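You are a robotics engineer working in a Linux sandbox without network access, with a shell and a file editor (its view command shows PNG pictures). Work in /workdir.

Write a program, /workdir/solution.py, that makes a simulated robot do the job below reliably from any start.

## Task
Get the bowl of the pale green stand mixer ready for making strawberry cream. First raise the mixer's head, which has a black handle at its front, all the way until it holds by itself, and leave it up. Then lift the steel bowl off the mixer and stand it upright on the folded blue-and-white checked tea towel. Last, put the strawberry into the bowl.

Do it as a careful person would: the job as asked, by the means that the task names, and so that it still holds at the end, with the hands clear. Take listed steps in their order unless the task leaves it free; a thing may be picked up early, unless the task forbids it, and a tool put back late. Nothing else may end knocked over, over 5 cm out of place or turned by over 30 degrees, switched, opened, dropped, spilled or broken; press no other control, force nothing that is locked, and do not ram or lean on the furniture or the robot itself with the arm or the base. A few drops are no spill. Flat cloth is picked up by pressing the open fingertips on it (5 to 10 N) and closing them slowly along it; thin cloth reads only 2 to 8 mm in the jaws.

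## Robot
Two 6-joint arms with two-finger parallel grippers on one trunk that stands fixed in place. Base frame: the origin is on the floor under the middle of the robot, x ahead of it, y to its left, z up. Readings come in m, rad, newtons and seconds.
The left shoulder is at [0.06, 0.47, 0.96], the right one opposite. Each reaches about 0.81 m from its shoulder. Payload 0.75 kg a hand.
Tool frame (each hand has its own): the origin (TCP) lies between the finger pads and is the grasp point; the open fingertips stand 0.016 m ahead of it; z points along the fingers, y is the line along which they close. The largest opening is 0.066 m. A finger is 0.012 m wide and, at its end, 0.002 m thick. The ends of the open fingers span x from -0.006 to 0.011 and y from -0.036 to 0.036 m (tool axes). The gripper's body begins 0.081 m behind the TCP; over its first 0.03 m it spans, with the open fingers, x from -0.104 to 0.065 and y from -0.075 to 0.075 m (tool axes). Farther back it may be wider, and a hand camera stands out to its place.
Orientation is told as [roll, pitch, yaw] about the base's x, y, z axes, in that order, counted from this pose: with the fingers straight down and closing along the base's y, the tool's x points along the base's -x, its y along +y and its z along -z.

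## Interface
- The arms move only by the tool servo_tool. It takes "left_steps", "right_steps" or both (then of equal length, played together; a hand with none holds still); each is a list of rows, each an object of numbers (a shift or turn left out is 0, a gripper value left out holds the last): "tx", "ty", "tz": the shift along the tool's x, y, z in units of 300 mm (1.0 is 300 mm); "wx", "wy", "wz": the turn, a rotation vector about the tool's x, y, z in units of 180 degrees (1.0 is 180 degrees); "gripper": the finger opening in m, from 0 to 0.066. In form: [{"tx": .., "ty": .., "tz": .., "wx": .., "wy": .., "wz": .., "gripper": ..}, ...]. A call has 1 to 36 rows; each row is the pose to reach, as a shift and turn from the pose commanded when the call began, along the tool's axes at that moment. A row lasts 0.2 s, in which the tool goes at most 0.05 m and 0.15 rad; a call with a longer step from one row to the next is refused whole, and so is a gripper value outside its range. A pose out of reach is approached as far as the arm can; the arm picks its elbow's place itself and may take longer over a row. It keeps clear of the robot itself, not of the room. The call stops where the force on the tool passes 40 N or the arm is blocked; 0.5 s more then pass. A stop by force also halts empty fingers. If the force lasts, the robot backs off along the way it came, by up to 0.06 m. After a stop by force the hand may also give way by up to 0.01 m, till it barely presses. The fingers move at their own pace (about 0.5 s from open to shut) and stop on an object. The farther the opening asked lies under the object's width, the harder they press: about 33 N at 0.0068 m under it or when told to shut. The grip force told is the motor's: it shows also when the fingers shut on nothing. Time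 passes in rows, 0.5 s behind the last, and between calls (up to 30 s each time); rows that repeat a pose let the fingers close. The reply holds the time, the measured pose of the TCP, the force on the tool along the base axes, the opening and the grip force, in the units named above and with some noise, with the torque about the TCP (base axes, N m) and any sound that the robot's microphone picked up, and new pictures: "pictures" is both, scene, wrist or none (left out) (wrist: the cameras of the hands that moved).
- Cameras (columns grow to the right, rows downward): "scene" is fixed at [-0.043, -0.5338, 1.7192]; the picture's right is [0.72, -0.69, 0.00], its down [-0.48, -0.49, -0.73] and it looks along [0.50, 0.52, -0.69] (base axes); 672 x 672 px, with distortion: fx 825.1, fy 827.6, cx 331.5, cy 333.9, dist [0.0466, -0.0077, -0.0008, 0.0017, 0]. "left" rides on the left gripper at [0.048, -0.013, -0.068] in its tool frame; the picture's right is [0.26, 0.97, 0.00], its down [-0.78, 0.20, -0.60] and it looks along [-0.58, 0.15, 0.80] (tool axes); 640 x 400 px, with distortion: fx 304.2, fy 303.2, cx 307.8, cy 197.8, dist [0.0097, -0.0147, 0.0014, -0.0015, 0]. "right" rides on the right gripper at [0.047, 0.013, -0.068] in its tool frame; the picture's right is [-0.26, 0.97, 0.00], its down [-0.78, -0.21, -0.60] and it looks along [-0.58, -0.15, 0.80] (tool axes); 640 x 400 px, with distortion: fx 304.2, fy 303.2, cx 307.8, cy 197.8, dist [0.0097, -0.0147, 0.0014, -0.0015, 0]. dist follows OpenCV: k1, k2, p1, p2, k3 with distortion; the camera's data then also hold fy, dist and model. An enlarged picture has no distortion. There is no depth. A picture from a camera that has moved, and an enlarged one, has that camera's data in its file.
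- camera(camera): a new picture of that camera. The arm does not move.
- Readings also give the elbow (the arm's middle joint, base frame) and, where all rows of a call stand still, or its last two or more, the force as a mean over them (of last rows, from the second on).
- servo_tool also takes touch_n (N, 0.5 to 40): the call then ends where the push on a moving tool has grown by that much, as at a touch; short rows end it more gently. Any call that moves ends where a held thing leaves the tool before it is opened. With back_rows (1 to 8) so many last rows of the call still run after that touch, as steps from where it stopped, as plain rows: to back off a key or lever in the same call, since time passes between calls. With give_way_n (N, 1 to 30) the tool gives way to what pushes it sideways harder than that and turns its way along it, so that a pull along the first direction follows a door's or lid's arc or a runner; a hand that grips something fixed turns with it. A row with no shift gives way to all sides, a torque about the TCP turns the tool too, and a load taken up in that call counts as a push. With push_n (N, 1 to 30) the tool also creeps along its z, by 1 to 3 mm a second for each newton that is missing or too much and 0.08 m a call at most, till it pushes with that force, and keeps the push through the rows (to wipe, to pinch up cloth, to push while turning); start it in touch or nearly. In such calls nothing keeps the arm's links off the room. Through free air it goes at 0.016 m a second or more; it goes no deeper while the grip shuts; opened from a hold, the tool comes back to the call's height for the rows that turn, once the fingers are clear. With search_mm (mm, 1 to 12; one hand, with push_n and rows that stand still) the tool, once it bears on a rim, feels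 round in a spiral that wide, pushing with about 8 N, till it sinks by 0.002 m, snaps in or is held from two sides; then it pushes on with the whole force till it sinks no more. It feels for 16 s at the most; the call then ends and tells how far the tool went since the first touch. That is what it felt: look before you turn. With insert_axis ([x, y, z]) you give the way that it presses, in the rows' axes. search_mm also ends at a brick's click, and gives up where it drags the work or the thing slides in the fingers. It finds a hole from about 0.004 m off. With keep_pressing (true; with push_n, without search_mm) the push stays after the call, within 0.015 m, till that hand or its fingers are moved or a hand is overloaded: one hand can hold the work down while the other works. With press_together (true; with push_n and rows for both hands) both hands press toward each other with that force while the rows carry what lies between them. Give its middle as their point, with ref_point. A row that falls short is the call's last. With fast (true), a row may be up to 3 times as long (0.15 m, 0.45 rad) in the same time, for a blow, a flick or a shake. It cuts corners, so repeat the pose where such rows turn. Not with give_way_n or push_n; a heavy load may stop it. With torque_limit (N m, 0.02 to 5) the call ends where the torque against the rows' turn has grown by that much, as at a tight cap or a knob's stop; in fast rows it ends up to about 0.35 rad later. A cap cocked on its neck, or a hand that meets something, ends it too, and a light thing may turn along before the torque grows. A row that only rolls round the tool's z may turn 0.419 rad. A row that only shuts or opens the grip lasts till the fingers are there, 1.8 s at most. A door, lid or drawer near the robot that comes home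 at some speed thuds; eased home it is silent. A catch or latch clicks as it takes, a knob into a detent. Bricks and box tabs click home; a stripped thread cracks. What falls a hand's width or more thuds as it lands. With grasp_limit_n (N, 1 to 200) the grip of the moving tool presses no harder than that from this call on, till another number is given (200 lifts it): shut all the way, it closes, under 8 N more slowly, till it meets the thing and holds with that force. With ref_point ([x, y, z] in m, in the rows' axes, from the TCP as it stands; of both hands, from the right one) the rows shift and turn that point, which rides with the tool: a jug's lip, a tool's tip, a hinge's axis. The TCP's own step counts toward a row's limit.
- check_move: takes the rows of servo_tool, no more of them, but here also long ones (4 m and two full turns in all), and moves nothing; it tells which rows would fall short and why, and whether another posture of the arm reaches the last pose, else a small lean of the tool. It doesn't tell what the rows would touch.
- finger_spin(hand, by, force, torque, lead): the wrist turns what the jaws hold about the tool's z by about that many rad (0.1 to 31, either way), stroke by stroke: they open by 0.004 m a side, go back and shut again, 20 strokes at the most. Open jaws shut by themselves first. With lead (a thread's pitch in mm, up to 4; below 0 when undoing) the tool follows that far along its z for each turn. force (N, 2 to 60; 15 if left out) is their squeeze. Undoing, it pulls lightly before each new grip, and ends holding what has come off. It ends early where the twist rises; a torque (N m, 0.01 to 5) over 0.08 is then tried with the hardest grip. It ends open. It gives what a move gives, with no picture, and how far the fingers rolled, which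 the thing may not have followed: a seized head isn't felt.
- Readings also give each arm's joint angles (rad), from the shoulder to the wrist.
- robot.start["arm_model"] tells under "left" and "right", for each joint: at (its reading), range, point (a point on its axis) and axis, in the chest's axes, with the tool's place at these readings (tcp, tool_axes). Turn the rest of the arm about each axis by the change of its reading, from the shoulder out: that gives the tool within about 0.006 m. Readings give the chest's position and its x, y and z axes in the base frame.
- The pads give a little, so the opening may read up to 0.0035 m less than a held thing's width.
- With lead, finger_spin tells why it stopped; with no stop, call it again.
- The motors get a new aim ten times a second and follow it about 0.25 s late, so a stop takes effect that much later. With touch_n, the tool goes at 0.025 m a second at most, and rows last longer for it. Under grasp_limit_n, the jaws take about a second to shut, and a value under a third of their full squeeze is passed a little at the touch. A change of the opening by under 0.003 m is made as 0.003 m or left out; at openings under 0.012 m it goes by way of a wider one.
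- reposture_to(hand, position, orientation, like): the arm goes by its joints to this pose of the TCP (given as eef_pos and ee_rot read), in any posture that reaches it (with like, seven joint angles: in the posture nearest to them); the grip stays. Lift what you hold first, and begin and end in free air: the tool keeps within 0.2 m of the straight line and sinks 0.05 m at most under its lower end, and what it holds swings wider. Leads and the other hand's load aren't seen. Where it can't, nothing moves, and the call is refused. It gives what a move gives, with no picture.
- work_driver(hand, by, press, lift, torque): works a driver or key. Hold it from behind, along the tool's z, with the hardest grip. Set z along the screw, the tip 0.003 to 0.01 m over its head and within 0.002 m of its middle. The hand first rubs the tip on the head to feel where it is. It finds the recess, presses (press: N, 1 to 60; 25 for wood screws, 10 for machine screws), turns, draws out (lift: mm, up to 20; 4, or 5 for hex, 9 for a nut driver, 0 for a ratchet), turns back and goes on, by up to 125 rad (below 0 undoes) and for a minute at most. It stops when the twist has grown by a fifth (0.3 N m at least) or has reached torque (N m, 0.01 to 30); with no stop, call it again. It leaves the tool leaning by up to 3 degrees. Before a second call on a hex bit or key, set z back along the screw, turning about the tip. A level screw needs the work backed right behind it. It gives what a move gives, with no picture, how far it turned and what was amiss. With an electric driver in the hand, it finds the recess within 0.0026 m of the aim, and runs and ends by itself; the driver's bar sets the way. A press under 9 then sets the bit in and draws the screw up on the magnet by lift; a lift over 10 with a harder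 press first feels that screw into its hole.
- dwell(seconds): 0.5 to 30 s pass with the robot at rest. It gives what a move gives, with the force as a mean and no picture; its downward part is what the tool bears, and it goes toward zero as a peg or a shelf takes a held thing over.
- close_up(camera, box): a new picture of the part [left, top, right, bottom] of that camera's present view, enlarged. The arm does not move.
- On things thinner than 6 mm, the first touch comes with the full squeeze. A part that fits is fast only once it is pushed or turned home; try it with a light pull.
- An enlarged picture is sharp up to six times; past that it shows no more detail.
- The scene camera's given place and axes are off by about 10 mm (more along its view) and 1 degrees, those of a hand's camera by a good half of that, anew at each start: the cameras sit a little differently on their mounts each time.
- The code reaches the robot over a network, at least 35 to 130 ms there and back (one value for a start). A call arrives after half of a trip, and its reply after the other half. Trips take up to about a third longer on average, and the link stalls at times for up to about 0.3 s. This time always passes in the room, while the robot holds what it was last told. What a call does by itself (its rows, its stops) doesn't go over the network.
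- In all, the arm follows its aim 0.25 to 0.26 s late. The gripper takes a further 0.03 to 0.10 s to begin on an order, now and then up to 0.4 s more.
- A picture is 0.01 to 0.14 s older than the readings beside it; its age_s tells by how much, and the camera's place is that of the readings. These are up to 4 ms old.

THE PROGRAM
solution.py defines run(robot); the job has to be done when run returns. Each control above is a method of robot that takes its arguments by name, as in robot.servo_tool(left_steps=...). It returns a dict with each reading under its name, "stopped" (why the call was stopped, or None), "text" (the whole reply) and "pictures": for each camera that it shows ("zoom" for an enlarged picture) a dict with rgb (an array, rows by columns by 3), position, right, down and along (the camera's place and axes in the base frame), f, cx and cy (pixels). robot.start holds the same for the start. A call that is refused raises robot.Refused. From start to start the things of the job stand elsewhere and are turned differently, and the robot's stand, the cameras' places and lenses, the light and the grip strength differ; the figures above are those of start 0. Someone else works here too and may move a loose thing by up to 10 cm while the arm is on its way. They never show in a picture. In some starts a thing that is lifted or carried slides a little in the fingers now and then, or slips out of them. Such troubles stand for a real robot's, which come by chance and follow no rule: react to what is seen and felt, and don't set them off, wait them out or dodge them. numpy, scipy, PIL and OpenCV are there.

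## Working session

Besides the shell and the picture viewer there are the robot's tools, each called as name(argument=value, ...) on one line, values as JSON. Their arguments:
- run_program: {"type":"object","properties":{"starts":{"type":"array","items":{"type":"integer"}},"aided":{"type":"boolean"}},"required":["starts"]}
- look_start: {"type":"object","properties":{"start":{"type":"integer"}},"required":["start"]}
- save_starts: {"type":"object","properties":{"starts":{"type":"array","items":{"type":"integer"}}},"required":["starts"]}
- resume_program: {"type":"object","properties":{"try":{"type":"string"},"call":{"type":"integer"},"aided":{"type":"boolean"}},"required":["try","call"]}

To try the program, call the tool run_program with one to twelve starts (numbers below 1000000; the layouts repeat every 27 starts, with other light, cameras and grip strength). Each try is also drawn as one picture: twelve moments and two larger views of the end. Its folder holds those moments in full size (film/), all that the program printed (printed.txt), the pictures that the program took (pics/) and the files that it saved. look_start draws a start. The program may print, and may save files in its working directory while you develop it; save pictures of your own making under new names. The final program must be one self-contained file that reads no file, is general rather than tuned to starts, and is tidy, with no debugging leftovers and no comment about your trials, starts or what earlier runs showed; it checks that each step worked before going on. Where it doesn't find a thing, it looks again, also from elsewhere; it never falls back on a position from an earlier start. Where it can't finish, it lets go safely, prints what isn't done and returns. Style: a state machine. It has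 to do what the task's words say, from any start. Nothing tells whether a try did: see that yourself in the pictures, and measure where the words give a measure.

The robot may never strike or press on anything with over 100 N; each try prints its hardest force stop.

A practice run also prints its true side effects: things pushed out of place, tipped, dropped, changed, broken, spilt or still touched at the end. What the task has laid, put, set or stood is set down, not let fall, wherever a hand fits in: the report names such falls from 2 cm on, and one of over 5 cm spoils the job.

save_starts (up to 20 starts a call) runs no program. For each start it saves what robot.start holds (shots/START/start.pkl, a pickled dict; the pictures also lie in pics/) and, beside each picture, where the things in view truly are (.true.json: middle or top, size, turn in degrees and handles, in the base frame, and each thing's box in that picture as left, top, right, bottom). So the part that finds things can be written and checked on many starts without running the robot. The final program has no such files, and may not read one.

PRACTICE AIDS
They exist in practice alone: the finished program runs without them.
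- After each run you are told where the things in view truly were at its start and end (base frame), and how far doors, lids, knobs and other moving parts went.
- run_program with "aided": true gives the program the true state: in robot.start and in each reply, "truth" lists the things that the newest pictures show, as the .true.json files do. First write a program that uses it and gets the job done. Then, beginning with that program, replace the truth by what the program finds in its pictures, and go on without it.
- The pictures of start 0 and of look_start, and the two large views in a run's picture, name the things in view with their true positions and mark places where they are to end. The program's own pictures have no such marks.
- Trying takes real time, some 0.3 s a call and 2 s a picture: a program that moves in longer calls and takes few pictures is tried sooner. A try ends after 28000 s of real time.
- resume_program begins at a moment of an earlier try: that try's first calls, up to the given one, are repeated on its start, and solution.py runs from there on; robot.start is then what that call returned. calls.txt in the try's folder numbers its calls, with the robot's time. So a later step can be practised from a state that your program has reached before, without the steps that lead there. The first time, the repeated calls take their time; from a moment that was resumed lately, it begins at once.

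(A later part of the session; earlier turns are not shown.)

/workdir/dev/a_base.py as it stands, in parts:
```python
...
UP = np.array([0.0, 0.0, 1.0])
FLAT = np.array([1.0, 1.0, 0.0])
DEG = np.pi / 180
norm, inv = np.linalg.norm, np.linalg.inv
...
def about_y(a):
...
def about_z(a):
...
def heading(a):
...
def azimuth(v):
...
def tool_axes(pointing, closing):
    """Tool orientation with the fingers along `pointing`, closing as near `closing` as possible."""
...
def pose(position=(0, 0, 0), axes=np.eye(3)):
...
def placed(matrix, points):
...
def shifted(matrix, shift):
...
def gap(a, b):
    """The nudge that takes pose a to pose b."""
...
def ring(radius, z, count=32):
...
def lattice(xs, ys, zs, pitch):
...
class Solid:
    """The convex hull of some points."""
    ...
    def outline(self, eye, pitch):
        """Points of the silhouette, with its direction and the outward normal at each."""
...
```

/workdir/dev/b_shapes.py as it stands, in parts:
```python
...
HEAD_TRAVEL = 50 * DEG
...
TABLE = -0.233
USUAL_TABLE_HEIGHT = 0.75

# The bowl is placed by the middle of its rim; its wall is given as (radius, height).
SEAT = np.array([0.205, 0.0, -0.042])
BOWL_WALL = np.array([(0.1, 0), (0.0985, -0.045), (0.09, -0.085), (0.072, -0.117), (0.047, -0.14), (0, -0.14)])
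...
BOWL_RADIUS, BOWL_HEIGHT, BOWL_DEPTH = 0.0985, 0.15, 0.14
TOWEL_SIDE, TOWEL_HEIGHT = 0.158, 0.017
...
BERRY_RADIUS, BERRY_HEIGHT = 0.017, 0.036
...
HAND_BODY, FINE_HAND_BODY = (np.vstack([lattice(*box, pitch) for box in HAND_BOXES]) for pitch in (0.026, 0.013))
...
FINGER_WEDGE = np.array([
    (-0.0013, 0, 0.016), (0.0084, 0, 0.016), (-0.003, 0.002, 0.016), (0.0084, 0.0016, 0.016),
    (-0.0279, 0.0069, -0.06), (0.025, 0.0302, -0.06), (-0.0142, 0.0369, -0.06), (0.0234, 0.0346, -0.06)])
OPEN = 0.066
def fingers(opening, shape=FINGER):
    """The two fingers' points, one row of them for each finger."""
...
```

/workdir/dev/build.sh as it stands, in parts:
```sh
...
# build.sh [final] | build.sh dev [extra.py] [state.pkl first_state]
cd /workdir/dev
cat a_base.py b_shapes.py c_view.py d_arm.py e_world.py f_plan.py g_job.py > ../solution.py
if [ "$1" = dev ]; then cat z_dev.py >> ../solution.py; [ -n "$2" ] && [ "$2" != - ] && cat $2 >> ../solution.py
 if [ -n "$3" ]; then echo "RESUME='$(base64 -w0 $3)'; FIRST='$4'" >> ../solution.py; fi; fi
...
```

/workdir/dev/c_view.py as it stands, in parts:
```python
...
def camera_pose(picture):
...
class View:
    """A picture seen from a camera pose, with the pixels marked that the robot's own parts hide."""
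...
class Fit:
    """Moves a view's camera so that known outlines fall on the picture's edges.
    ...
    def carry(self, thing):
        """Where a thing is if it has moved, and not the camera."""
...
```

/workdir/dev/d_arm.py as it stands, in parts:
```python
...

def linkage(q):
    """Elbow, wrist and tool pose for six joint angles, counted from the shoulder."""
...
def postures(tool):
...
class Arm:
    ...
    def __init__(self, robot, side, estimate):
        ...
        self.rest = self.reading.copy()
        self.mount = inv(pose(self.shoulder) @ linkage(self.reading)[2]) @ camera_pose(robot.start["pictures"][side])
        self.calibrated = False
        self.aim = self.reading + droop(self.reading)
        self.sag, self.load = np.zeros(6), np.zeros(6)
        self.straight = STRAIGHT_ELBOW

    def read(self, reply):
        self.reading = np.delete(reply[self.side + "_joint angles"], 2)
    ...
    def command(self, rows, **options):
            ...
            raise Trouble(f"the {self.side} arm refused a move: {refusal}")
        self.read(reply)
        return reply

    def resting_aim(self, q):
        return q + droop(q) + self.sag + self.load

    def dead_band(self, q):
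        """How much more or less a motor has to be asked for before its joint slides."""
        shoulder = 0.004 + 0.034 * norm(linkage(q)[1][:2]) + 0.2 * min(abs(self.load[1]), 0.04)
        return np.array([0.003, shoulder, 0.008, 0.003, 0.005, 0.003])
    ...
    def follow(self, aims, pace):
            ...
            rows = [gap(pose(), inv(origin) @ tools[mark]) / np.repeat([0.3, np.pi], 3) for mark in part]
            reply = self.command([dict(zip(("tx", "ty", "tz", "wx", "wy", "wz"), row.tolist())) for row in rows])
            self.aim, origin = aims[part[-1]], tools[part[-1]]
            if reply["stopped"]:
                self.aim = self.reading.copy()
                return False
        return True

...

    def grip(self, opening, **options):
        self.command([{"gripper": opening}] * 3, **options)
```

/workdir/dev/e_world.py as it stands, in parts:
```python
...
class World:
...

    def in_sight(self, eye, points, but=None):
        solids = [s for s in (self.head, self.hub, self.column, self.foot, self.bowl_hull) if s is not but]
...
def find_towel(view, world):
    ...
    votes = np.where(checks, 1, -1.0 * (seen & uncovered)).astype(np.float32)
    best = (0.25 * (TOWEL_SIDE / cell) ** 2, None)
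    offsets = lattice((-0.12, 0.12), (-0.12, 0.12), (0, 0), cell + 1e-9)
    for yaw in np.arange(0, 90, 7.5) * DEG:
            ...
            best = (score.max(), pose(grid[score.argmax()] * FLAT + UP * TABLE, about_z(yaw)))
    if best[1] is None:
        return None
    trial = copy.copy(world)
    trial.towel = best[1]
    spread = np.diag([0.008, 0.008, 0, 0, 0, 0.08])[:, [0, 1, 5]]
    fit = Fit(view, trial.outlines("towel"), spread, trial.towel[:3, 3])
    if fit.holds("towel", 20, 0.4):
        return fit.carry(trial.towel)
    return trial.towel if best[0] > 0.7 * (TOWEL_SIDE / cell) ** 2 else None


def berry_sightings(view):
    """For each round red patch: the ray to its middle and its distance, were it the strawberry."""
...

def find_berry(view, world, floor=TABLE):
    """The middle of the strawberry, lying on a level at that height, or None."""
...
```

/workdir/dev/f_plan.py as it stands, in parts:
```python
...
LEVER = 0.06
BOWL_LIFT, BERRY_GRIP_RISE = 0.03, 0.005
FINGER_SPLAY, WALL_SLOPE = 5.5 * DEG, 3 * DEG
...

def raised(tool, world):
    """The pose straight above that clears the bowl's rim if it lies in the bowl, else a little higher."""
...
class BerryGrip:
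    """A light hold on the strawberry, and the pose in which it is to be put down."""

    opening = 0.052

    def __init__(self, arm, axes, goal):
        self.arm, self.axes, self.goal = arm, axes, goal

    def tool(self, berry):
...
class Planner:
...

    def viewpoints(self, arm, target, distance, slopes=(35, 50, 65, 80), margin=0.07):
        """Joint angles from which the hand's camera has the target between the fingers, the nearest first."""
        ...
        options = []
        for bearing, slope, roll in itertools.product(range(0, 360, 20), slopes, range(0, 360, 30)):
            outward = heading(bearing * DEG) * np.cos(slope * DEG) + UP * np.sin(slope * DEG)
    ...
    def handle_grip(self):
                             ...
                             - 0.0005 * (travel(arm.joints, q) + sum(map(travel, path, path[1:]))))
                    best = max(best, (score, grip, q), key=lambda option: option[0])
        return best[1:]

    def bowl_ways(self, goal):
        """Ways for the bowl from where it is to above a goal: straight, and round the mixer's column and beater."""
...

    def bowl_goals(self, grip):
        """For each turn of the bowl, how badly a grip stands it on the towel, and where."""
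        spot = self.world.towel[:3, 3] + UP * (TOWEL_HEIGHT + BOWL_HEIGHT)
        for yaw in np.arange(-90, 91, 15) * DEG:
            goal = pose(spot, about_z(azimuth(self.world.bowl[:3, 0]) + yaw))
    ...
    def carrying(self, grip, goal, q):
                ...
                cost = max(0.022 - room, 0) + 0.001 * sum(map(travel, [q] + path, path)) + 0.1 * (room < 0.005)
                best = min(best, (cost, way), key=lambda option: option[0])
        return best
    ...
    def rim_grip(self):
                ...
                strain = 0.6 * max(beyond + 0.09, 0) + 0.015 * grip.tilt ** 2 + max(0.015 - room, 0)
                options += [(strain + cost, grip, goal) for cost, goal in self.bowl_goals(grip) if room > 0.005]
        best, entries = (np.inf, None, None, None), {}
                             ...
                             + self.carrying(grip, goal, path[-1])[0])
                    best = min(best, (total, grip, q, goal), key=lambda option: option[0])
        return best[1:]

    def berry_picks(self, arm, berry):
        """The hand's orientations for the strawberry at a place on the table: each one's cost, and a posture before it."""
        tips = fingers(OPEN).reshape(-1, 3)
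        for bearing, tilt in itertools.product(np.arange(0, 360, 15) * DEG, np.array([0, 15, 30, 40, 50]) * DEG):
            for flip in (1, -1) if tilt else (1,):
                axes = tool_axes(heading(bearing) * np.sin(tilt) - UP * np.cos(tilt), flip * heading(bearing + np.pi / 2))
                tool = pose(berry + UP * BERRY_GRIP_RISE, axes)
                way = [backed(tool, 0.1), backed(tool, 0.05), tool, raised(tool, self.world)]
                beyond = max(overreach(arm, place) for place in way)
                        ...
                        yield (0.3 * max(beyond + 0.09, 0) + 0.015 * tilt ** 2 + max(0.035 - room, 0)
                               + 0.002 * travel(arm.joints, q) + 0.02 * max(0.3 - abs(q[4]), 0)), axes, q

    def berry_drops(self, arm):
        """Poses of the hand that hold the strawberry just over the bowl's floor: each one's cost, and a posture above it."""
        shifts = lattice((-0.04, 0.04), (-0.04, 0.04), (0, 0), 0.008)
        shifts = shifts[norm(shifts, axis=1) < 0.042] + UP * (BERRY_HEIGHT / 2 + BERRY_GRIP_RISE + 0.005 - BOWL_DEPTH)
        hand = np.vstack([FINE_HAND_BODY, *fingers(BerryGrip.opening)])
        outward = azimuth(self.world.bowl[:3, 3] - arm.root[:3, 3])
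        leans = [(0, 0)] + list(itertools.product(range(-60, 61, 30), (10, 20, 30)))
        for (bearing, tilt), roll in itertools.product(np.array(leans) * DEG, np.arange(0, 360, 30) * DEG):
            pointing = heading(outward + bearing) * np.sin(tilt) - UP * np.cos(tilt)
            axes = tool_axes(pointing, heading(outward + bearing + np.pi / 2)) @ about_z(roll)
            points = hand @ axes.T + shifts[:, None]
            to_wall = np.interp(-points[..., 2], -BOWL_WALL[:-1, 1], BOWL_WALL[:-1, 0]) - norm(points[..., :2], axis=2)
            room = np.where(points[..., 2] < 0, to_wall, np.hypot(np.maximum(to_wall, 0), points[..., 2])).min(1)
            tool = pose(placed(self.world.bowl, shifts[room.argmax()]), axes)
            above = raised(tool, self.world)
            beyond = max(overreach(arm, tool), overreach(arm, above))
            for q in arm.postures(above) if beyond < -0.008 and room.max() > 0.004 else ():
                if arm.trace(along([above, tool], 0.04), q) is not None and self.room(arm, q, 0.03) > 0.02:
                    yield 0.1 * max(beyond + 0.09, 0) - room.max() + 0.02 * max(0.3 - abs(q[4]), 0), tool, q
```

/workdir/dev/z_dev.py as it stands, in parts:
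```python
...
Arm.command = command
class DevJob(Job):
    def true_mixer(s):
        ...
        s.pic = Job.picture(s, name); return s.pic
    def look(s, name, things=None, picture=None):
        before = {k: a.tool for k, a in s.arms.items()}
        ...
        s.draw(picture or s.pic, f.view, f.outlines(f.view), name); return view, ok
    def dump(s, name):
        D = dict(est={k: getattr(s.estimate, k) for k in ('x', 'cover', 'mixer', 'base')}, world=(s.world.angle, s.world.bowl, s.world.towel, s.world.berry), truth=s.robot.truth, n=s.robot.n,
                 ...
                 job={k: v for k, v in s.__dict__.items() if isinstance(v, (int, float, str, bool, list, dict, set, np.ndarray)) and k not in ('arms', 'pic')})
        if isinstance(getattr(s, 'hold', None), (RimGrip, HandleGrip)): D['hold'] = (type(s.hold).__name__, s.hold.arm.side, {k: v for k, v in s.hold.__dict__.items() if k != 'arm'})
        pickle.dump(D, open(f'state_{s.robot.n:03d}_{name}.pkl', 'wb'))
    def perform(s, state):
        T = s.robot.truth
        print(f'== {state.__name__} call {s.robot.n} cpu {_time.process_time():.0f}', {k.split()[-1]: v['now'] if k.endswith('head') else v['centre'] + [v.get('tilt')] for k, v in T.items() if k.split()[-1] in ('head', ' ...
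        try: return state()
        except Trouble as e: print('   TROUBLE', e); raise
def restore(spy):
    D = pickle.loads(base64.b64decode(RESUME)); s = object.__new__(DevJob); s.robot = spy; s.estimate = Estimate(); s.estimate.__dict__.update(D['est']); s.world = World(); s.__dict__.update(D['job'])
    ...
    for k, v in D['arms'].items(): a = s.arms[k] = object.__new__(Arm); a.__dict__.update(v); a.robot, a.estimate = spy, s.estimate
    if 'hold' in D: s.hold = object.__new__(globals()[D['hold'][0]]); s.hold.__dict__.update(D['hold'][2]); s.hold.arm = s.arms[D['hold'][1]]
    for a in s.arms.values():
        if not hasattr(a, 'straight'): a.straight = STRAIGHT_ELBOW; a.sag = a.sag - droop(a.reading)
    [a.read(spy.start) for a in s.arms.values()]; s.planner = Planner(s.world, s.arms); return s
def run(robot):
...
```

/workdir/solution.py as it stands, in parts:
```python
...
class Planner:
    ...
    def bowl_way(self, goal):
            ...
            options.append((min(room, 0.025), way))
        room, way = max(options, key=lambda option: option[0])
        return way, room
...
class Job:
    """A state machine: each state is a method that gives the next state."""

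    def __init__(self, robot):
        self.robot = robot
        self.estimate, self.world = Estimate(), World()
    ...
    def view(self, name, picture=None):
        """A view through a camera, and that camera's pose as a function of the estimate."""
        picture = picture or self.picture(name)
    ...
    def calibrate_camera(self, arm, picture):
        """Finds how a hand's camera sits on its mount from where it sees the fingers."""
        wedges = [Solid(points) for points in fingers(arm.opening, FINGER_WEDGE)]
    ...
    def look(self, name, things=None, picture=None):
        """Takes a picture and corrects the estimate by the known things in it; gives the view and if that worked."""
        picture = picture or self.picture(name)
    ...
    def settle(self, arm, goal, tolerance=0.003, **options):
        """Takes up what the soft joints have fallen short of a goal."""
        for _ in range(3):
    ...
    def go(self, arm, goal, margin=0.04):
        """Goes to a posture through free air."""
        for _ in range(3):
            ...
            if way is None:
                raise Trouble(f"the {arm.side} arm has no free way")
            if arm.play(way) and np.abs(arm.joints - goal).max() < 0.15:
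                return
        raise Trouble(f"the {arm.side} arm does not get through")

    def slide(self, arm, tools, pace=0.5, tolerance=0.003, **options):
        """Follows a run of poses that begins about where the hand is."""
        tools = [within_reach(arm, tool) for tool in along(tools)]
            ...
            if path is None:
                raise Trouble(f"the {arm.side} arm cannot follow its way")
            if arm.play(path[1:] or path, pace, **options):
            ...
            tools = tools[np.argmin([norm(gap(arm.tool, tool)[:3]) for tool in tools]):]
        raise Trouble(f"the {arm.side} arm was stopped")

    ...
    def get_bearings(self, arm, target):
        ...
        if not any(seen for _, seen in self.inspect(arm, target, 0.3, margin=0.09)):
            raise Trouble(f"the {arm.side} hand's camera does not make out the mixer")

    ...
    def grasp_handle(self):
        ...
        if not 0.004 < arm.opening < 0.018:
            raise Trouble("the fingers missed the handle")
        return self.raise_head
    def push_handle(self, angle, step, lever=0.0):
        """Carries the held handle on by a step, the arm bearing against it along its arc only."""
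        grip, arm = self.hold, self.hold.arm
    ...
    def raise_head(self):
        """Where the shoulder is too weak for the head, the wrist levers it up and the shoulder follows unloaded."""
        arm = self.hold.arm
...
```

```bash
cd /workdir/dev && python - <<'E'
s = open('f_plan.py').read()
a = s.index('    def berry_drops(')
s = s[:a] + '''    def berry_drops(self, arm):
        """Poses of the hand that hold the strawberry just over the bowl's floor: each one's cost, and a posture above it."""
        shifts = lattice((-0.04, 0.04), (-0.04, 0.04), (0, 0), 0.008)
        shifts = shifts[norm(shifts, axis=1) < 0.042] + UP * (BERRY_HEIGHT / 2 + BERRY_GRIP_RISE + BERRY_DROP - BOWL_DEPTH)
        hand = np.vstack([FINE_HAND_BODY, *fingers(0.042)])
        outward = azimuth(self.world.bowl[:3, 3] - arm.root[:3, 3])
        leans = [(0, 0)] + list(itertools.product(range(-60, 61, 30), (10, 20, 30)))
        for (bearing, tilt), roll in itertools.product(np.array(leans) * DEG, np.arange(0, 360, 30) * DEG):
            axes = leaning(outward + bearing, tilt) @ about_z(roll)
            room = room_in_bowl(hand @ axes.T + shifts[:, None]).min(1)
            tool = pose(placed(self.world.bowl, shifts[room.argmax()]), axes)
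            above = raised(tool, self.world)
            beyond = max(overreach(arm, tool), overreach(arm, above))
            for q in arm.postures(above) if beyond < -0.008 and room.max() > 0.003 else ():
                if arm.trace(along([above, tool], 0.04), q) is not None and self.room(arm, q, 0.03) > 0.02:
                    yield 0.1 * max(beyond + 0.09, 0) - room.max() + 0.02 * max(0.3 - abs(q[4]), 0), tool, q

    def berry_grip(self):
        """The best hold on the strawberry and the posture to start from.

        It is bound for the bowl, or for a place on the table from which the other hand can take it there.
        """
        berry, options = self.world.berry, []
        picks = {arm: list(self.berry_picks(arm, berry)) for arm in self.arms.values()}
        drops = {arm: list(self.berry_drops(arm)) for arm in self.arms.values()}
        for arm, other in itertools.permutations(self.arms.values()):
            for (pick_cost, tool, q), (drop_cost, goal, above) in itertools.product(picks[arm], drops[arm]):
                options.append((pick_cost + drop_cost + 0.002 * travel(q, above), arm, tool, q, goal, above))
            for share in np.arange(0.1, 0.8, 0.1) if picks[arm] and drops[other] and not picks[other] else ():
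                spot = berry + share * (self.world.towel[:3, 3] - berry) * FLAT
                onward, down = (cheapest(self.berry_picks(hand, spot)) for hand in (other, arm))
                if onward and down and self.world.level_under(spot, 0.035) == TABLE:
                    (cost, tool, q), goal = cheapest(picks[arm]), shifted(down[1], UP * 0.003)
                    options.append((0.1 + cost + down[0] + onward[0], arm, tool, q, goal, down[2]))
        if not options:
            raise Trouble("no hand can take the strawberry to the bowl")
        _, arm, tool, q, goal, above = cheapest(options)
        return BerryGrip(arm, tool[:3, :3], goal, above), q
'''
s = s.replace('''                axes = tool_axes(heading(bearing) * np.sin(tilt) - UP * np.cos(tilt), flip * heading(bearing + np.pi / 2))
                tool = pose(berry + UP * BERRY_GRIP_RISE, axes)
''', '''                tool = pose(berry + UP * BERRY_GRIP_RISE, leaning(bearing, tilt) @ about_z(roll))
''').replace("for flip in (1, -1) if tilt else (1,):", "for roll in (0, np.pi) if tilt else (0,):").replace("0)), axes, q", "0)), tool, q")
s = s.replace('''"""The hand's orientations for the strawberry at a place on the table: each one's cost, and a posture before it."""''', '''"""Poses of the hand that hold the strawberry at a place on the table: each one's cost, and a posture before it."""''')
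s = s.replace('''def raised(tool, world):''', '''def cheapest(options):
    """The option whose first item is least, or None."""
    return min(options, key=lambda option: option[0], default=None)


def leaning(bearing, tilt):
    """The hand pointing down, tilted toward a bearing, and closing level."""
    return tool_axes(heading(bearing) * np.sin(tilt) - UP * np.cos(tilt), heading(bearing + np.pi / 2))


def room_in_bowl(points):
    """How far points, given in the bowl's frame, lie inside its wall or above its rim."""
    radius, z = norm(points[..., :2], axis=-1), points[..., 2]
    walls = [((radius - r) * dz - (z - height) * dr) / np.hypot(dr, dz)
             for (r, height), (dr, dz) in zip(BOWL_WALL, np.diff(BOWL_WALL, axis=0))]
    return np.where(z < 0, np.min(walls, 0), np.hypot(np.maximum(BOWL_RADIUS - radius, 0), z))


def raised(tool, world):''')
s = s.replace("BOWL_LIFT, BERRY_GRIP_RISE = 0.03, 0.005", "BOWL_LIFT, BERRY_GRIP_RISE, BERRY_DROP = 0.03, 0.005, 0.006")
s = s.replace('''    """A light hold on the strawberry, and the pose in which it is to be put down."""

    opening = 0.052

    def __init__(self, arm, axes, goal):
        self.arm, self.axes, self.goal = arm, axes, goal
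''', '''    """A light hold on the strawberry, the pose in which it is to be put down and a posture above that."""

    opening = 0.046

    def __init__(self, arm, axes, goal, above):
        self.arm, self.axes, self.goal, self.above = arm, axes, goal, above
''')
s = s.replace("best = min(best, (cost, way), key=lambda option: option[0])", "best = cheapest([best, (cost, way)])")
s = s.replace("best = min(best, (total, grip, q, goal), key=lambda option: option[0])\n        return best[1:]", '''best = cheapest([best, (total, grip, q, goal)])
        if best[1] is None:
            raise Trouble("no hand can take the bowl to the towel")
        return best[1:]''')
s = s.replace('''                    best = max(best, (score, grip, q), key=lambda option: option[0])
        return best[1:]''', '''                    best = max(best, (score, grip, q), key=lambda option: option[0])
        if best[1] is None:
            raise Trouble("no hand reaches the head's handle")
        return best[1:]''')
s = s.replace('''        room, way = max(options, key=lambda option: option[0])''', '')
open('f_plan.py', 'w').write(s)

s = open('e_world.py').read()
s = s.replace('''    def in_sight(self''', '''    def level_under(self, middle, radius):
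        """The height of the highest thing, bowl and berry aside, under a disc."""
        points = middle * FLAT + ring(radius, TABLE + 0.018, 16)
        if self.foot.distance(points).min() < 0:
            return SEAT[2] - BOWL_HEIGHT
        on_towel = np.abs(placed(inv(self.towel), points)[:, :2]).max(1).min() < TOWEL_SIDE / 2
        return TABLE + TOWEL_HEIGHT * on_towel

    def in_sight(self''')
s = s.replace('''    best = (0.25 * (TOWEL_SIDE / cell) ** 2, None)
''', '''    area = (TOWEL_SIDE / cell) ** 2
    best = (0.25 * area, None)
''').replace('''    if best[1] is None:
        return None
    trial = copy.copy(world)
''', '''    if best[1] is None:
        return None
    if world.towel is not None:
        as_before = np.abs(placed(inv(world.towel), grid)[:, :2]).max(1) < TOWEL_SIDE / 2
        if votes.ravel()[as_before].sum() > best[0] - 0.12 * area:
            return world.towel
    trial = copy.copy(world)
''').replace("best[0] > 0.7 * (TOWEL_SIDE / cell) ** 2", "best[0] > 0.7 * area")
s = s.replace('''def berry_sightings(view):''', '''def find_head(view, world):
    """The head's angle, or None."""
    options = []
    for angle in np.arange(0, 55, 10) * DEG:
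        trial = copy.copy(world)
        trial.set_head(angle)
        fit = Fit(view, trial.outlines("head", "handle"), np.diag([0.002, 0.002, 0.002, 0.01, 0.06, 0.01]), np.zeros(3))
        if fit.holds("head", 25, 0.5):
            options.append((fit.found["head"] / (fit.tried["head"] + 20), angle + fit.x[4]))
    return max(options)[1] if options else None


def fit_bowl(view, world, guess, spreads, pivot):
    """The bowl's pose near a guess, off by about these shifts and turns about a pivot; or None."""
    fit = Fit(view, world.with_bowl(guess).outlines("rim"), np.diag(spreads), pivot)
    return fit.carry(guess) if fit.holds("rim", 28, 0.7) else None


def find_bowl(view, world):
    """The pose of the bowl, standing about where it was last known or on the towel; or None."""
    for place, spread in itertools.product((world.bowl, world.towel), (0.012, 0.04)):
        foot = place[:3, 3] * FLAT + UP * world.level_under(place[:3, 3], 0.03)
        guess = pose(foot + UP * BOWL_HEIGHT, about_z(azimuth(world.bowl[:3, 0])))
        bowl = fit_bowl(view, world, guess, [spread, spread, spread / 6, 2 * spread, 2 * spread, 0.001], foot)
        if bowl is not None:
            return bowl
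    return None


def berry_sightings(view):''')
a = s.index('def find_berry(')
s = s[:a] + '''def find_berry(view, world):
    """The middle of the strawberry, lying in the bowl or on whatever else is there; or None."""
    for ray, distance in berry_sightings(view):
        def at_level(level):
            return view.eye + ray * (level + 0.5 * BERRY_HEIGHT - view.eye[2]) / min(ray[2], -1e-3)

        at_rim, on_floor = (at_level(world.bowl[2, 3] - depth) for depth in (0.5 * BERRY_HEIGHT, BOWL_DEPTH))
        if norm(at_rim[:2] - world.bowl[:2, 3]) < BOWL_RADIUS:
            if world.in_bowl(on_floor):
                return on_floor
            continue
        for level in (TABLE, TABLE + TOWEL_HEIGHT, SEAT[2] - BOWL_HEIGHT):
            berry = at_level(level)
            if abs(world.level_under(berry, 0.0) - level) < 0.001 and 0.75 < distance / norm(berry - view.eye) < 1.4:
                return berry
    return None
'''
s = s.replace('''    def level_under(self''', '''    def in_bowl(self, point):
        return norm(point[:2] - self.bowl[:2, 3]) < 0.75 * BOWL_RADIUS and point[2] > self.bowl[2, 3] - BOWL_DEPTH

    def level_under(self''')
s = s.replace('''        on_towel = np.abs(placed(inv(self.towel), points)[:, :2]).max(1).min() < TOWEL_SIDE / 2
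        return TABLE + TOWEL_HEIGHT * on_towel
''', '''        return TABLE + TOWEL_HEIGHT * (self.towel is not None and self.off_towel(points).min() < TOWEL_SIDE / 2)

    def off_towel(self, points):
        """How far each point lies from the towel's middle, along its sides."""
        return np.abs(placed(inv(self.towel), points)[..., :2]).max(-1)
''').replace('''        as_before = np.abs(placed(inv(world.towel), grid)[:, :2]).max(1) < TOWEL_SIDE / 2
        if votes.ravel()[as_before].sum() > best[0] - 0.12 * area:
            return world.towel
''', '''        if votes.ravel()[world.off_towel(grid) < TOWEL_SIDE / 2].sum() > best[0] - 0.12 * area:
            return world.towel
''')
open('e_world.py', 'w').write(s)

s = open('d_arm.py').read()
s = s.replace('''        self.straight = STRAIGHT_ELBOW

''', '''        self.straight, self.least_opening = STRAIGHT_ELBOW, 0.0

''').replace('''        self.read(reply)
        return reply

    def resting''', '''        self.read(reply)
        if reply["stopped"]:
            self.aim = self.reading.copy()
        if self.opening < self.least_opening:
            self.least_opening = 0.0
            raise Slip(f"the {self.side} hand lost its hold")
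        return reply

    def resting''').replace('''            reply = self.command([dict(zip(("tx", "ty", "tz", "wx", "wy", "wz"), row.tolist())) for row in rows])
            self.aim, origin = aims[part[-1]], tools[part[-1]]
            if reply["stopped"]:
                self.aim = self.reading.copy()
                return False
''', '''            self.aim, origin = aims[part[-1]], tools[part[-1]]
            if self.command([dict(zip(("tx", "ty", "tz", "wx", "wy", "wz"), row.tolist())) for row in rows])["stopped"]:
                return False
''').replace('''def linkage(q):''', '''class Slip(Trouble):
    """A held thing has left the fingers."""


def linkage(q):''').replace('''    def grip(self, opening, **options):
        self.command([{"gripper": opening}] * 3, **options)
''', '''    def open(self, opening=OPEN):
        self.least_opening = 0.0
        self.command([{"gripper": opening}] * 3)

    def grasp(self, least, most, force=200):
        """Shuts the fingers; True if they stop between these openings. From then on a slip is noticed."""
        self.command([{"gripper": 0.0}] * (3 if force > 10 else 9), grasp_limit_n=force)
        held = least < self.opening < most
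        self.least_opening = least * held
        return held
''')
open('d_arm.py', 'w').write(s)
E
cp g_job.py /tmp/g_job_old.py
cat > g_job.py <<'E'


# ---------------------------------------------------------------- the job

LANDMARKS = ("head", "handle", "rim", "foot")
HEAD_UP, HEAD_HOLDS = 46.5 * DEG, 44 * DEG
BOWL_OFF_CENTRE, BOWL_TILT = 0.035, 7 * DEG
BERRY_FORCE = 3.5
LOOKOUTS = np.array([(0.0, -0.3, 1.5, 0, 1.1, 0), (0.6, -0.3, 1.5, 0, 0.9, 0), (1.0, -0.3, 1.5, 0, 1.1, 0)])


class Job:
    """A state machine: each state is a method that gives the next state.

    Each of the three steps begins and ends with its check, which also follows any trouble.
    """

    def __init__(self, robot):
        self.robot = robot
        self.estimate, self.world = Estimate(), World()
        self.arms = {side: Arm(robot, side, self.estimate) for side in ("left", "right")}
        self.planner = Planner(self.world, self.arms)
        self.hold = self.goal = None
        self.step = "mixer"
        self.tries = {"mixer": 1, "head": 4, "bowl": 5, "berry": 8}
        self.undone = {"head": "the mixer's head is not up", "bowl": "the bowl does not stand on the towel",
                       "berry": "the strawberry is not in the bowl"}

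    # Looking

    def picture(self, name):
        return self.robot.camera(camera=name)["pictures"][name]

    def view(self, name, picture=None):
        """A view through a camera, and that camera's pose as a function of the estimate."""
        picture = picture or self.picture(name)
        given = camera_pose(picture)
        occluders = [points for side, arm in self.arms.items() if side != name for points in arm.silhouettes()]
        if name == "scene":
            def camera(estimate):
                return estimate.base @ estimate.with_error(name, given)
        else:
            arm = self.arms[name]
            reading, root = arm.reading, pose(arm.shoulder)
            mount = inv(root @ linkage(reading)[2]) @ given
            occluders += list(placed(arm.tool, fingers(arm.opening, FINGER_WEDGE)))

            def camera(estimate):
                return estimate.base @ root @ linkage(reading + estimate[name])[2] @ estimate.with_error(name, mount)
        return View(picture, camera(self.estimate), occluders), camera

    def calibrate_camera(self, arm, picture):
        """Finds how a hand's camera sits on its mount from where it sees the fingers."""
        wedges = [Solid(points) for points in fingers(arm.opening, FINGER_WEDGE)]

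        def outlines(view):
            rows = np.vstack([wedge.outline(view.eye, 0.002) for wedge in wedges])
            return {"fingers": ("any", rows[rows[:, 0, 2] > -0.03])}

        fit, after = self.estimate.fit(View(picture, arm.mount), lambda estimate: estimate.with_error(arm.side, arm.mount),
                                       outlines, (0.0005, 0.002))
        arm.calibrated = fit.holds("fingers", 40, 0.75)
        if arm.calibrated:
            self.estimate.adopt(after)

    def look(self, name, things=LANDMARKS):
        """Takes a picture and corrects the estimate by the known things in it; gives the view and if that worked."""
        picture = self.picture(name)
        if name != "scene" and not self.arms[name].calibrated and self.arms[name].opening > OPEN - 0.003:
            self.calibrate_camera(self.arms[name], picture)
        self.estimate.loosen("mixer" if name == "scene" else name, 0.05 if name == "scene" else 0.1)
        view, camera = self.view(name, picture)
        fit, after = self.estimate.fit(view, camera, self.world.outlines(*things), (0.001, 0.002 if name == "scene" else 0.004))
        if not fit.holds(None, 22, 0.55):
            return view, False
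        self.estimate.adopt(after)
        return fit.view, True

    def locate_mixer(self, name, picture=None):
        """Looks for the shut mixer anywhere in a picture, and for the towel and the strawberry round it."""
        view, camera = self.view(name, picture)

        def tried(guess):
            self.estimate.guess_mixer(guess)
            return self.estimate.fit(view, camera, self.world.outlines(*LANDMARKS), (0.001, 0.002))

        def support(option):
            fit = option[0]
            return sum(fit.found.values()) * (fit.holds("head", 40, 0.6) and fit.holds("rim", 15, 0.65))

        best = max(map(tried, mixer_guesses(view, self.world)), key=support, default=None)
        if not best or not support(best):
            self.estimate.guess_mixer(pose())
            return False
        fit, after = tried(inv(best[1].base))
        self.estimate.adopt(after)
        self.world.towel = find_towel(fit.view, self.world)
        self.world.berry = find_berry(fit.view, self.world)
        return True

    def inspect(self, arm, target, distance, things=LANDMARKS, tries=3, margin=0.09):
        """Looks at a target with a hand's camera, from one place after another."""
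        eyes = []
        for q in itertools.islice(self.planner.viewpoints(arm, target, distance, margin), 150):
            eye = (arm.tool_at(q) @ arm.mount)[:3, 3]
            if all(norm(eye - other) > 0.4 * distance for other in eyes):
                eyes.append(eye)
                if self.planner.route(arm, q):
                    self.go(arm, q)
                    yield self.look(arm.side, things)
                if len(eyes) == tries:
                    return

    def search(self, finder, targets, things=LANDMARKS):
        """What a finder makes out: in the scene camera, then there with the arms away, then in the hands' cameras."""
        def views():
            yield self.look("scene", things)[0]
            if self.park(*self.arms.values()):
                yield self.look("scene", things)[0]
            for target in targets:
                for arm in sorted(self.arms.values(), key=lambda arm: norm(arm.root[:3, 3] - target)):
                    self.park(self.other(arm))
                    for view, _ in self.inspect(arm, target, 0.35, things, tries=2):
                        yield view

        return next((found for found in (finder(view, self.world) for view in views()) if found is not None), None)

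    def get_bearings(self, arm, target):
        """Shows the mixer to a hand's camera, so that this arm knows where it is; gives that view."""
        self.park(self.other(arm))
        for view, seen in self.inspect(arm, target, 0.3):
            if seen:
                arm.oriented = True
                return view
        raise Trouble(f"the {arm.side} hand's camera does not make out the mixer")

    # Moving

    def other(self, arm):
        return next(other for other in self.arms.values() if other is not arm)

    def settle(self, arm, goal, tolerance=0.003, **options):
        """Takes up what the soft joints have fallen short of a goal."""
        for _ in range(3):
            if norm(gap(arm.tool, arm.tool_at(goal)) * np.repeat([1, 0.1], 3)) < tolerance:
                return
            arm.play([goal], **options)

    def go(self, arm, goal, margin=0.04, pace=1.0):
        """Goes to a posture through free air."""
        for _ in range(5):
            way = self.planner.route(arm, goal, margin)
            if way is None:
                raise Trouble(f"the {arm.side} arm has no free way")
            if arm.play(way, pace) and np.abs(arm.joints - goal).max() < 0.15:
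                return
        raise Trouble(f"the {arm.side} arm does not get through")

    def park(self, *arms):
        """Brings arms back to where they rested at first; True if one had to move."""
        away = [arm for arm in arms if np.abs(arm.reading - arm.rest).max() > 0.15]
        for arm in away:
            self.go(arm, arm.rest + self.estimate[arm.side])
        return bool(away)

    def slide(self, arm, tools, pace=0.5, tolerance=0.003, **options):
        """Follows a run of poses that begins about where the hand is."""
        tools = [within_reach(arm, tool) for tool in along(tools)]
        for _ in range(8):
            path = arm.trace(tools, arm.joints)
            if path is None:
                raise Trouble(f"the {arm.side} arm cannot follow its way")
            if arm.play(path[1:] or path, pace, **options):
                return self.settle(arm, path[-1], tolerance, **options)
            if arm.joints[2] > arm.straight:
                break
            tools = tools[np.argmin([norm(gap(arm.tool, tool)[:3]) for tool in tools]):]
        raise Trouble(f"the {arm.side} arm was stopped")

    def let_go(self):
        """Opens the hand that is at a thing and draws it back the way it came."""
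        grip, arm = self.hold, self.hold.arm
        self.hold, arm.least_opening = None, 0.0
        if arm.load.any():
            arm.unload()
        arm.straight = STRAIGHT_ELBOW
        arm.open(grip.opening)
        self.slide(arm, grip.way_out(self.world), 0.3, 0.02, hold_tip=True)
        arm.open()

    def attempt(self, state):
        """That state, as long as the present step has tries left."""
        self.tries[self.step] -= 1
        return state if self.tries[self.step] >= 0 else self.finish

    # States: finding the mixer

    def find_mixer(self):
        for side, arm in self.arms.items():
            self.calibrate_camera(arm, self.robot.start["pictures"][side])
        if self.locate_mixer("scene", self.robot.start["pictures"]["scene"]):
            return self.begin_head
        for arm in self.arms.values():
            for lookout in LOOKOUTS:
                arm.play([lookout])
                if self.locate_mixer("scene") or self.locate_mixer(arm.side):
                    return self.begin_head
            arm.play([arm.rest])
        print("The mixer was not found.")
        return self.report

    # States: the head

    def begin_head(self):
        self.step = "head"
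        return self.attempt(self.grasp_handle)

    def grasp_handle(self):
        self.get_bearings(self.planner.handle_grip()[0].arm, placed(self.world.head_pose, [0.27, 0, 0]))
        grip, start = self.planner.handle_grip()
        arm, tool = grip.arm, grip.tool(self.world.angle)
        self.go(arm, start)
        self.look(arm.side)
        self.hold = grip
        self.slide(arm, [backed(tool, 0.09), backed(tool, 0.045)])
        self.look(arm.side)
        arm.open(0.04)
        self.slide(arm, [backed(tool, 0.045), backed(tool, 0.03)])
        self.slide(arm, [backed(tool, 0.03), tool], pace=0.3)
        if not arm.grasp(0.003, 0.018):
            raise Trouble("the fingers missed the handle")
        return self.raise_head

    def push_handle(self, step, lever=0.0):
        """Carries the held handle on by a step, the arm bearing against it along its arc only."""
        grip, arm, angle = self.hold, self.hold.arm, self.world.angle
        grip.point = about_y(angle) @ arm.tool[:3, 3]
        path = arm.trace(grip.arc(angle, angle + step, lever), arm.joints)
        if path is None:
            return
        arm.direct_load(raising_direction(arm.tool[:3, 3]), 0.062)
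        arm.sag[2] -= 0.0002 * max(arm.stretching_force - 5, 0)
        if not arm.play(path[1:], 0.25, loaded=True, hold_tip=True):
            arm.load *= 0.4

    def renew_hold(self):
        """Takes the handle, which has slid deep into the jaws, with the fingertips again."""
        arm = self.hold.arm
        arm.unload()
        arm.open(0.018)
        self.slide(arm, [arm.tool, backed(arm.tool, 0.012)], 0.3, 0.006, hold_tip=True)
        if not arm.grasp(0.003, 0.018):
            raise Trouble("the fingers missed the handle")

    def raise_head(self):
        """Where the shoulder is too weak for the head, the wrist levers it up and the shoulder follows unloaded."""
        grip, arm = self.hold, self.hold.arm
        on_pads = arm.opening

        def ahead():
            """How far the handle lies ahead of the grasp point: the jaws widen toward the palm."""
            return np.interp(on_pads - arm.opening, [0.0008, 0.0027, 0.0046], [0.009, 0.002, -0.006])

        def handle_angle():
            return azimuth(backed(arm.tool, -ahead())[[0, 2], 3])

        zero = handle_angle() - self.world.angle
        step, stalls, levering, renewed = 2 * DEG, 0, bool(grip.side), bool(grip.side)
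        for _ in range(80):
            before = self.world.angle
            if levering:
                self.push_handle(0, -LEVER)
                step = np.clip(HEAD_TRAVEL + DEG - before, 1.5 * DEG, 4.6 * DEG)
            self.push_handle(step, LEVER * levering)
            self.world.set_head(np.clip(handle_angle() - zero, 0, HEAD_TRAVEL))
            gain, left = self.world.angle - before, HEAD_TRAVEL - self.world.angle
            stalls = stalls + 1 if gain < (0.5 if levering else 0.2) * DEG else 0
            if left < 0.3 * DEG or stalls > (1 - levering if left < 2.5 * DEG else 14):
                break
            if 3 * DEG < left < 9 * DEG and ahead() < 0.003 and not renewed:
                self.renew_hold()
                renewed = True
            levering = bool(grip.side) or (left > HEAD_TRAVEL / 2 and (levering or stalls > 7))
            step = np.clip(1.2 * gain, 1.2 * DEG, 5 * DEG if left > 12 * DEG else 2 * DEG)
        self.let_go()
        return self.check_head

    def check_head(self):
        angle = self.search(find_head, [placed(self.world.head_pose, [0.2, 0, 0])], ("rim", "foot"))
        if angle is None:
            print("The mixer's head cannot be made out.")
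            return self.finish
        self.world.set_head(np.clip(angle, 0, HEAD_TRAVEL))
        if angle < (HEAD_UP if self.tries["head"] > 2 else HEAD_HOLDS):
            return self.attempt(self.grasp_handle)
        self.undone.pop("head")
        self.step = "bowl"
        return self.check_bowl

    # States: the bowl

    def check_bowl(self):
        world, mixer = self.world, ("head", "handle", "foot")
        if world.towel is None or world.off_towel(world.bowl[:3, 3]) > TOWEL_SIDE / 2:
            known = [] if world.towel is None else [world.towel[:3, 3]]
            towel = self.search(find_towel, known + list(ROUND_MIXER), mixer)
            if towel is None:
                print("The towel was not found.")
                return self.finish
            world.towel = towel
        found = self.search(find_bowl_and_towel, [world.bowl[:3, 3], world.towel[:3, 3]], mixer)
        if found is None:
            print("The bowl was not found standing upright.")
            return self.finish
        bowl, world.towel = found
        world.set_bowl(bowl)
        if world.off_towel(placed(bowl, -BOWL_HEIGHT * UP)) > BOWL_OFF_CENTRE or bowl[2, 2] < np.cos(BOWL_TILT):
            return self.attempt(self.grasp_bowl)
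        self.undone.pop("bowl")
        self.step = "berry"
        return self.check_berry

    def grasp_bowl(self):
        grip, start, self.goal = self.planner.rim_grip()
        if not grip.arm.oriented:
            self.get_bearings(grip.arm, self.world.bowl[:3, 3])
            grip, start, self.goal = self.planner.rim_grip()
        arm, way = grip.arm, grip.way_in(self.world.bowl)
        self.park(self.other(arm))
        self.go(arm, start)
        if not self.look(arm.side, ("rim", "foot"))[1] and not self.look(arm.side, ("rim",))[1]:
            raise Trouble("the bowl's rim is not where it was")
        self.hold = grip
        self.slide(arm, way[:2])
        arm.open(grip.opening)
        self.slide(arm, way[1:], pace=0.4)
        if not arm.grasp(0.0012, 0.014):
            raise Trouble("the fingers missed the bowl's rim")
        return self.carry_bowl

    def move_bowl(self, way, tolerance):
        """Carries the held bowl through some poses, in short parts so that the arm keeps up with its load."""
        for first in range(0, len(way) - 1, 3):
            tools = [self.hold.tool(bowl) for bowl in way[first:first + 4]]
            self.slide(self.hold.arm, tools, 0.4, tolerance if first + 4 >= len(way) else 0.015, loaded=True)

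    def carry_bowl(self):
        grip, arm = self.hold, self.hold.arm
        way = self.planner.carrying(grip, self.goal, arm.joints)[1]
        if way is None:
            raise Trouble("the bowl has no free way")
        arm.straight = STRAIGHT_ELBOW_LADEN
        arm.load = -0.03 * SOFTNESS * arm.rates(-UP, inv(grip.in_bowl)[:3, 3])
        self.move_bowl([grip.bowl(), way[0]], 0.007)
        if grip.bowl()[2, 3] < way[0][2, 3] - 0.018:
            raise Trouble("the bowl does not come up")
        self.move_bowl(way, 0.01)
        return self.aim_bowl

    def aim_bowl(self):
        """Sees how the bowl hangs and where the towel is by now, and brings the bowl upright over it."""
        grip, arm, world = self.hold, self.hold.arm, self.world
        world.set_bowl(grip.bowl())
        view, _ = self.look("scene", ("head", "handle", "foot"))
        hanging = fit_bowl(view, world, world.bowl, [0.004] * 3 + [0.1] * 3, arm.tool[:3, 3])
        if hanging is not None:
            world.set_bowl(hanging)
            grip.in_bowl = inv(hanging) @ arm.tool
        towel = find_towel(view, world)
        if towel is not None:
            world.towel = towel
        self.goal = cheapest(self.planner.bowl_goals(grip, np.arange(-30, 31, 5)))[1]
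        way = self.planner.carrying(grip, self.goal, arm.joints)[1]
        if way is not None:
            self.move_bowl(way[1:-1] + [shifted(self.goal, UP * 0.025)] if len(way) > 2 else [world.bowl, shifted(self.goal, UP * 0.025)], 0.005)
        return self.stand_bowl

    def stand_bowl(self):
        """Lowers the held bowl till it stands, and lets go of it."""
        grip, arm, world = self.hold, self.hold.arm, self.world
        bowl, tool = grip.bowl(), arm.tool
        height = bowl[2, 3] - BOWL_HEIGHT - world.level_under(bowl[:3, 3], 0.04)
        self.slide(arm, [tool, shifted(tool, -UP * height)], 0.25, 1.0, loaded=True)
        arm.load = np.zeros(6)
        self.slide(arm, [arm.tool, shifted(tool, -UP * (height + 0.004))], 0.25, 1.0, loaded=True)
        world.set_bowl(grip.bowl())
        self.let_go()
        return self.check_bowl

    # States: the strawberry

    def check_berry(self):
        world = self.world
        known = [] if world.berry is None else [world.berry]
        world.berry = self.search(find_berry, known + [world.bowl[:3, 3]] + list(ROUND_MIXER))
        if world.berry is None:
            print("The strawberry was not found.")
        elif not world.in_bowl(world.berry):
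            return self.attempt(self.grasp_berry)
        else:
            self.undone.pop("berry")
        return self.finish

    def follow_berry(self, view):
        """Takes the strawberry's place from a view, if it still lies about where it was."""
        berry = find_berry(view, self.world)
        if berry is None or norm(berry - self.world.berry) > 0.025:
            raise Trouble("the strawberry is not where it was")
        self.world.berry = berry

    def grasp_berry(self):
        world = self.world
        view = self.get_bearings(self.planner.berry_grip()[0].arm, (2 * world.berry + SEAT * FLAT + UP * TABLE) / 3)
        berry = find_berry(view, world)
        world.berry = world.berry if berry is None else berry
        grip, start = self.planner.berry_grip()
        arm = grip.arm
        self.park(self.other(arm))
        self.go(arm, start)
        self.follow_berry(self.look(arm.side)[0])
        self.hold = grip
        self.slide(arm, [arm.tool, backed(grip.tool(world.berry), 0.045)])
        self.follow_berry(self.view(arm.side)[0])
        self.slide(arm, [arm.tool, backed(grip.tool(world.berry), 0.035), grip.tool(world.berry)], 0.3)
        if not arm.grasp(0.018, 0.045, BERRY_FORCE):
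            raise Trouble("the fingers missed the strawberry")
        return self.carry_berry

    def carry_berry(self):
        grip, arm, world = self.hold, self.hold.arm, self.world
        self.slide(arm, grip.way_out(world), 0.4, 0.02)
        world.berry = None
        self.go(arm, grip.above, 0.03, 0.6)
        if world.in_bowl(grip.goal[:3, 3]) and not self.look(arm.side, ("rim",))[1]:
            self.look(arm.side)
        self.slide(arm, [arm.tool, raised(grip.goal, world)])
        self.slide(arm, [raised(grip.goal, world), grip.goal], 0.35, 0.005)
        return self.release_berry

    def release_berry(self):
        arm = self.hold.arm
        self.world.berry = arm.tool[:3, 3]
        self.let_go()
        berry = find_berry(self.view(arm.side)[0], self.world)
        if berry is None or not self.world.in_bowl(berry):
            return self.check_berry
        self.undone.pop("berry")
        return self.finish

    # States: trouble and the end

    def recover(self):
        """Puts down what is held, frees the hand and checks the present step anew."""
        grip, world = self.hold, self.world
        holding = grip is not None and grip.arm.least_opening > 0
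        if holding and isinstance(grip, RimGrip):
            grip.arm.least_opening = 0.0
            return self.stand_bowl
        if holding and isinstance(grip, BerryGrip):
            grip.arm.least_opening, tool = 0.0, grip.arm.tool
            floor = world.bowl[2, 3] - BOWL_DEPTH if world.in_bowl(tool[:3, 3]) else world.level_under(tool[:3, 3], 0.04)
            self.slide(grip.arm, [tool, shifted(tool, UP * (floor + BERRY_HEIGHT - tool[2, 3]))], 0.3, 0.01)
        if grip is not None:
            self.let_go()
        return {"head": self.check_head, "bowl": self.check_bowl, "berry": self.check_berry}[self.step]

    def finish(self):
        self.step = None
        self.park(*self.arms.values())
        return self.report

    def report(self):
        print("Not done: " + "; ".join(self.undone.values()) + "." if self.undone else "Done.")

    def perform(self, state):
        return state()

    def run(self, state):
        troubles = 0
        while state:
            try:
                state = self.perform(state)
            except Trouble as trouble:
                print(f"Trouble: {trouble}.")
                troubles += 1
                state = self.recover if self.step in self.undone and troubles < 25 else self.report


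def run(robot):
    job = Job(robot)
    job.run(job.find_mixer)
E
python - <<'E'
import os
os.chdir('/workdir/dev')
s = open('f_plan.py').read()
s = s.replace("def viewpoints(self, arm, target, distance, slopes=(35, 50, 65, 80), margin=0.07):", "def viewpoints(self, arm, target, distance, margin):").replace("range(0, 360, 20), slopes, range", "range(0, 360, 20), (35, 50, 65, 80), range")
s = s.replace("def bowl_goals(self, grip):", "def bowl_goals(self, grip, turns):").replace("for yaw in np.arange(-90, 91, 15) * DEG:", "for yaw in turns * DEG:").replace("self.bowl_goals(grip) if room", "self.bowl_goals(grip, np.arange(-90, 91, 15)) if room")
open('f_plan.py', 'w').write(s)
s = open('d_arm.py').read()
s = s.replace("self.calibrated = False", "self.calibrated = self.oriented = False")
open('d_arm.py', 'w').write(s)
s = open('b_shapes.py').read()
s = s.replace("USUAL_TABLE_HEIGHT = 0.75\n", "USUAL_TABLE_HEIGHT = 0.75\nROUND_MIXER = np.array([(0.3, -0.22, TABLE), (0.45, 0, TABLE), (0.05, -0.25, TABLE), (0.25, 0.25, TABLE)])\n")
open('b_shapes.py', 'w').write(s)
s = open('e_world.py').read()
s = s.replace('''def berry_sightings(view):''', '''def find_bowl_and_towel(view, world):
    """The bowl's pose and that of the towel, which lies as before unless it is seen elsewhere; or None."""
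    bowl = find_bowl(view, world)
    if bowl is None:
        return None
    towel = find_towel(view, world.with_bowl(bowl))
    return bowl, world.towel if towel is None else towel


def berry_sightings(view):''')
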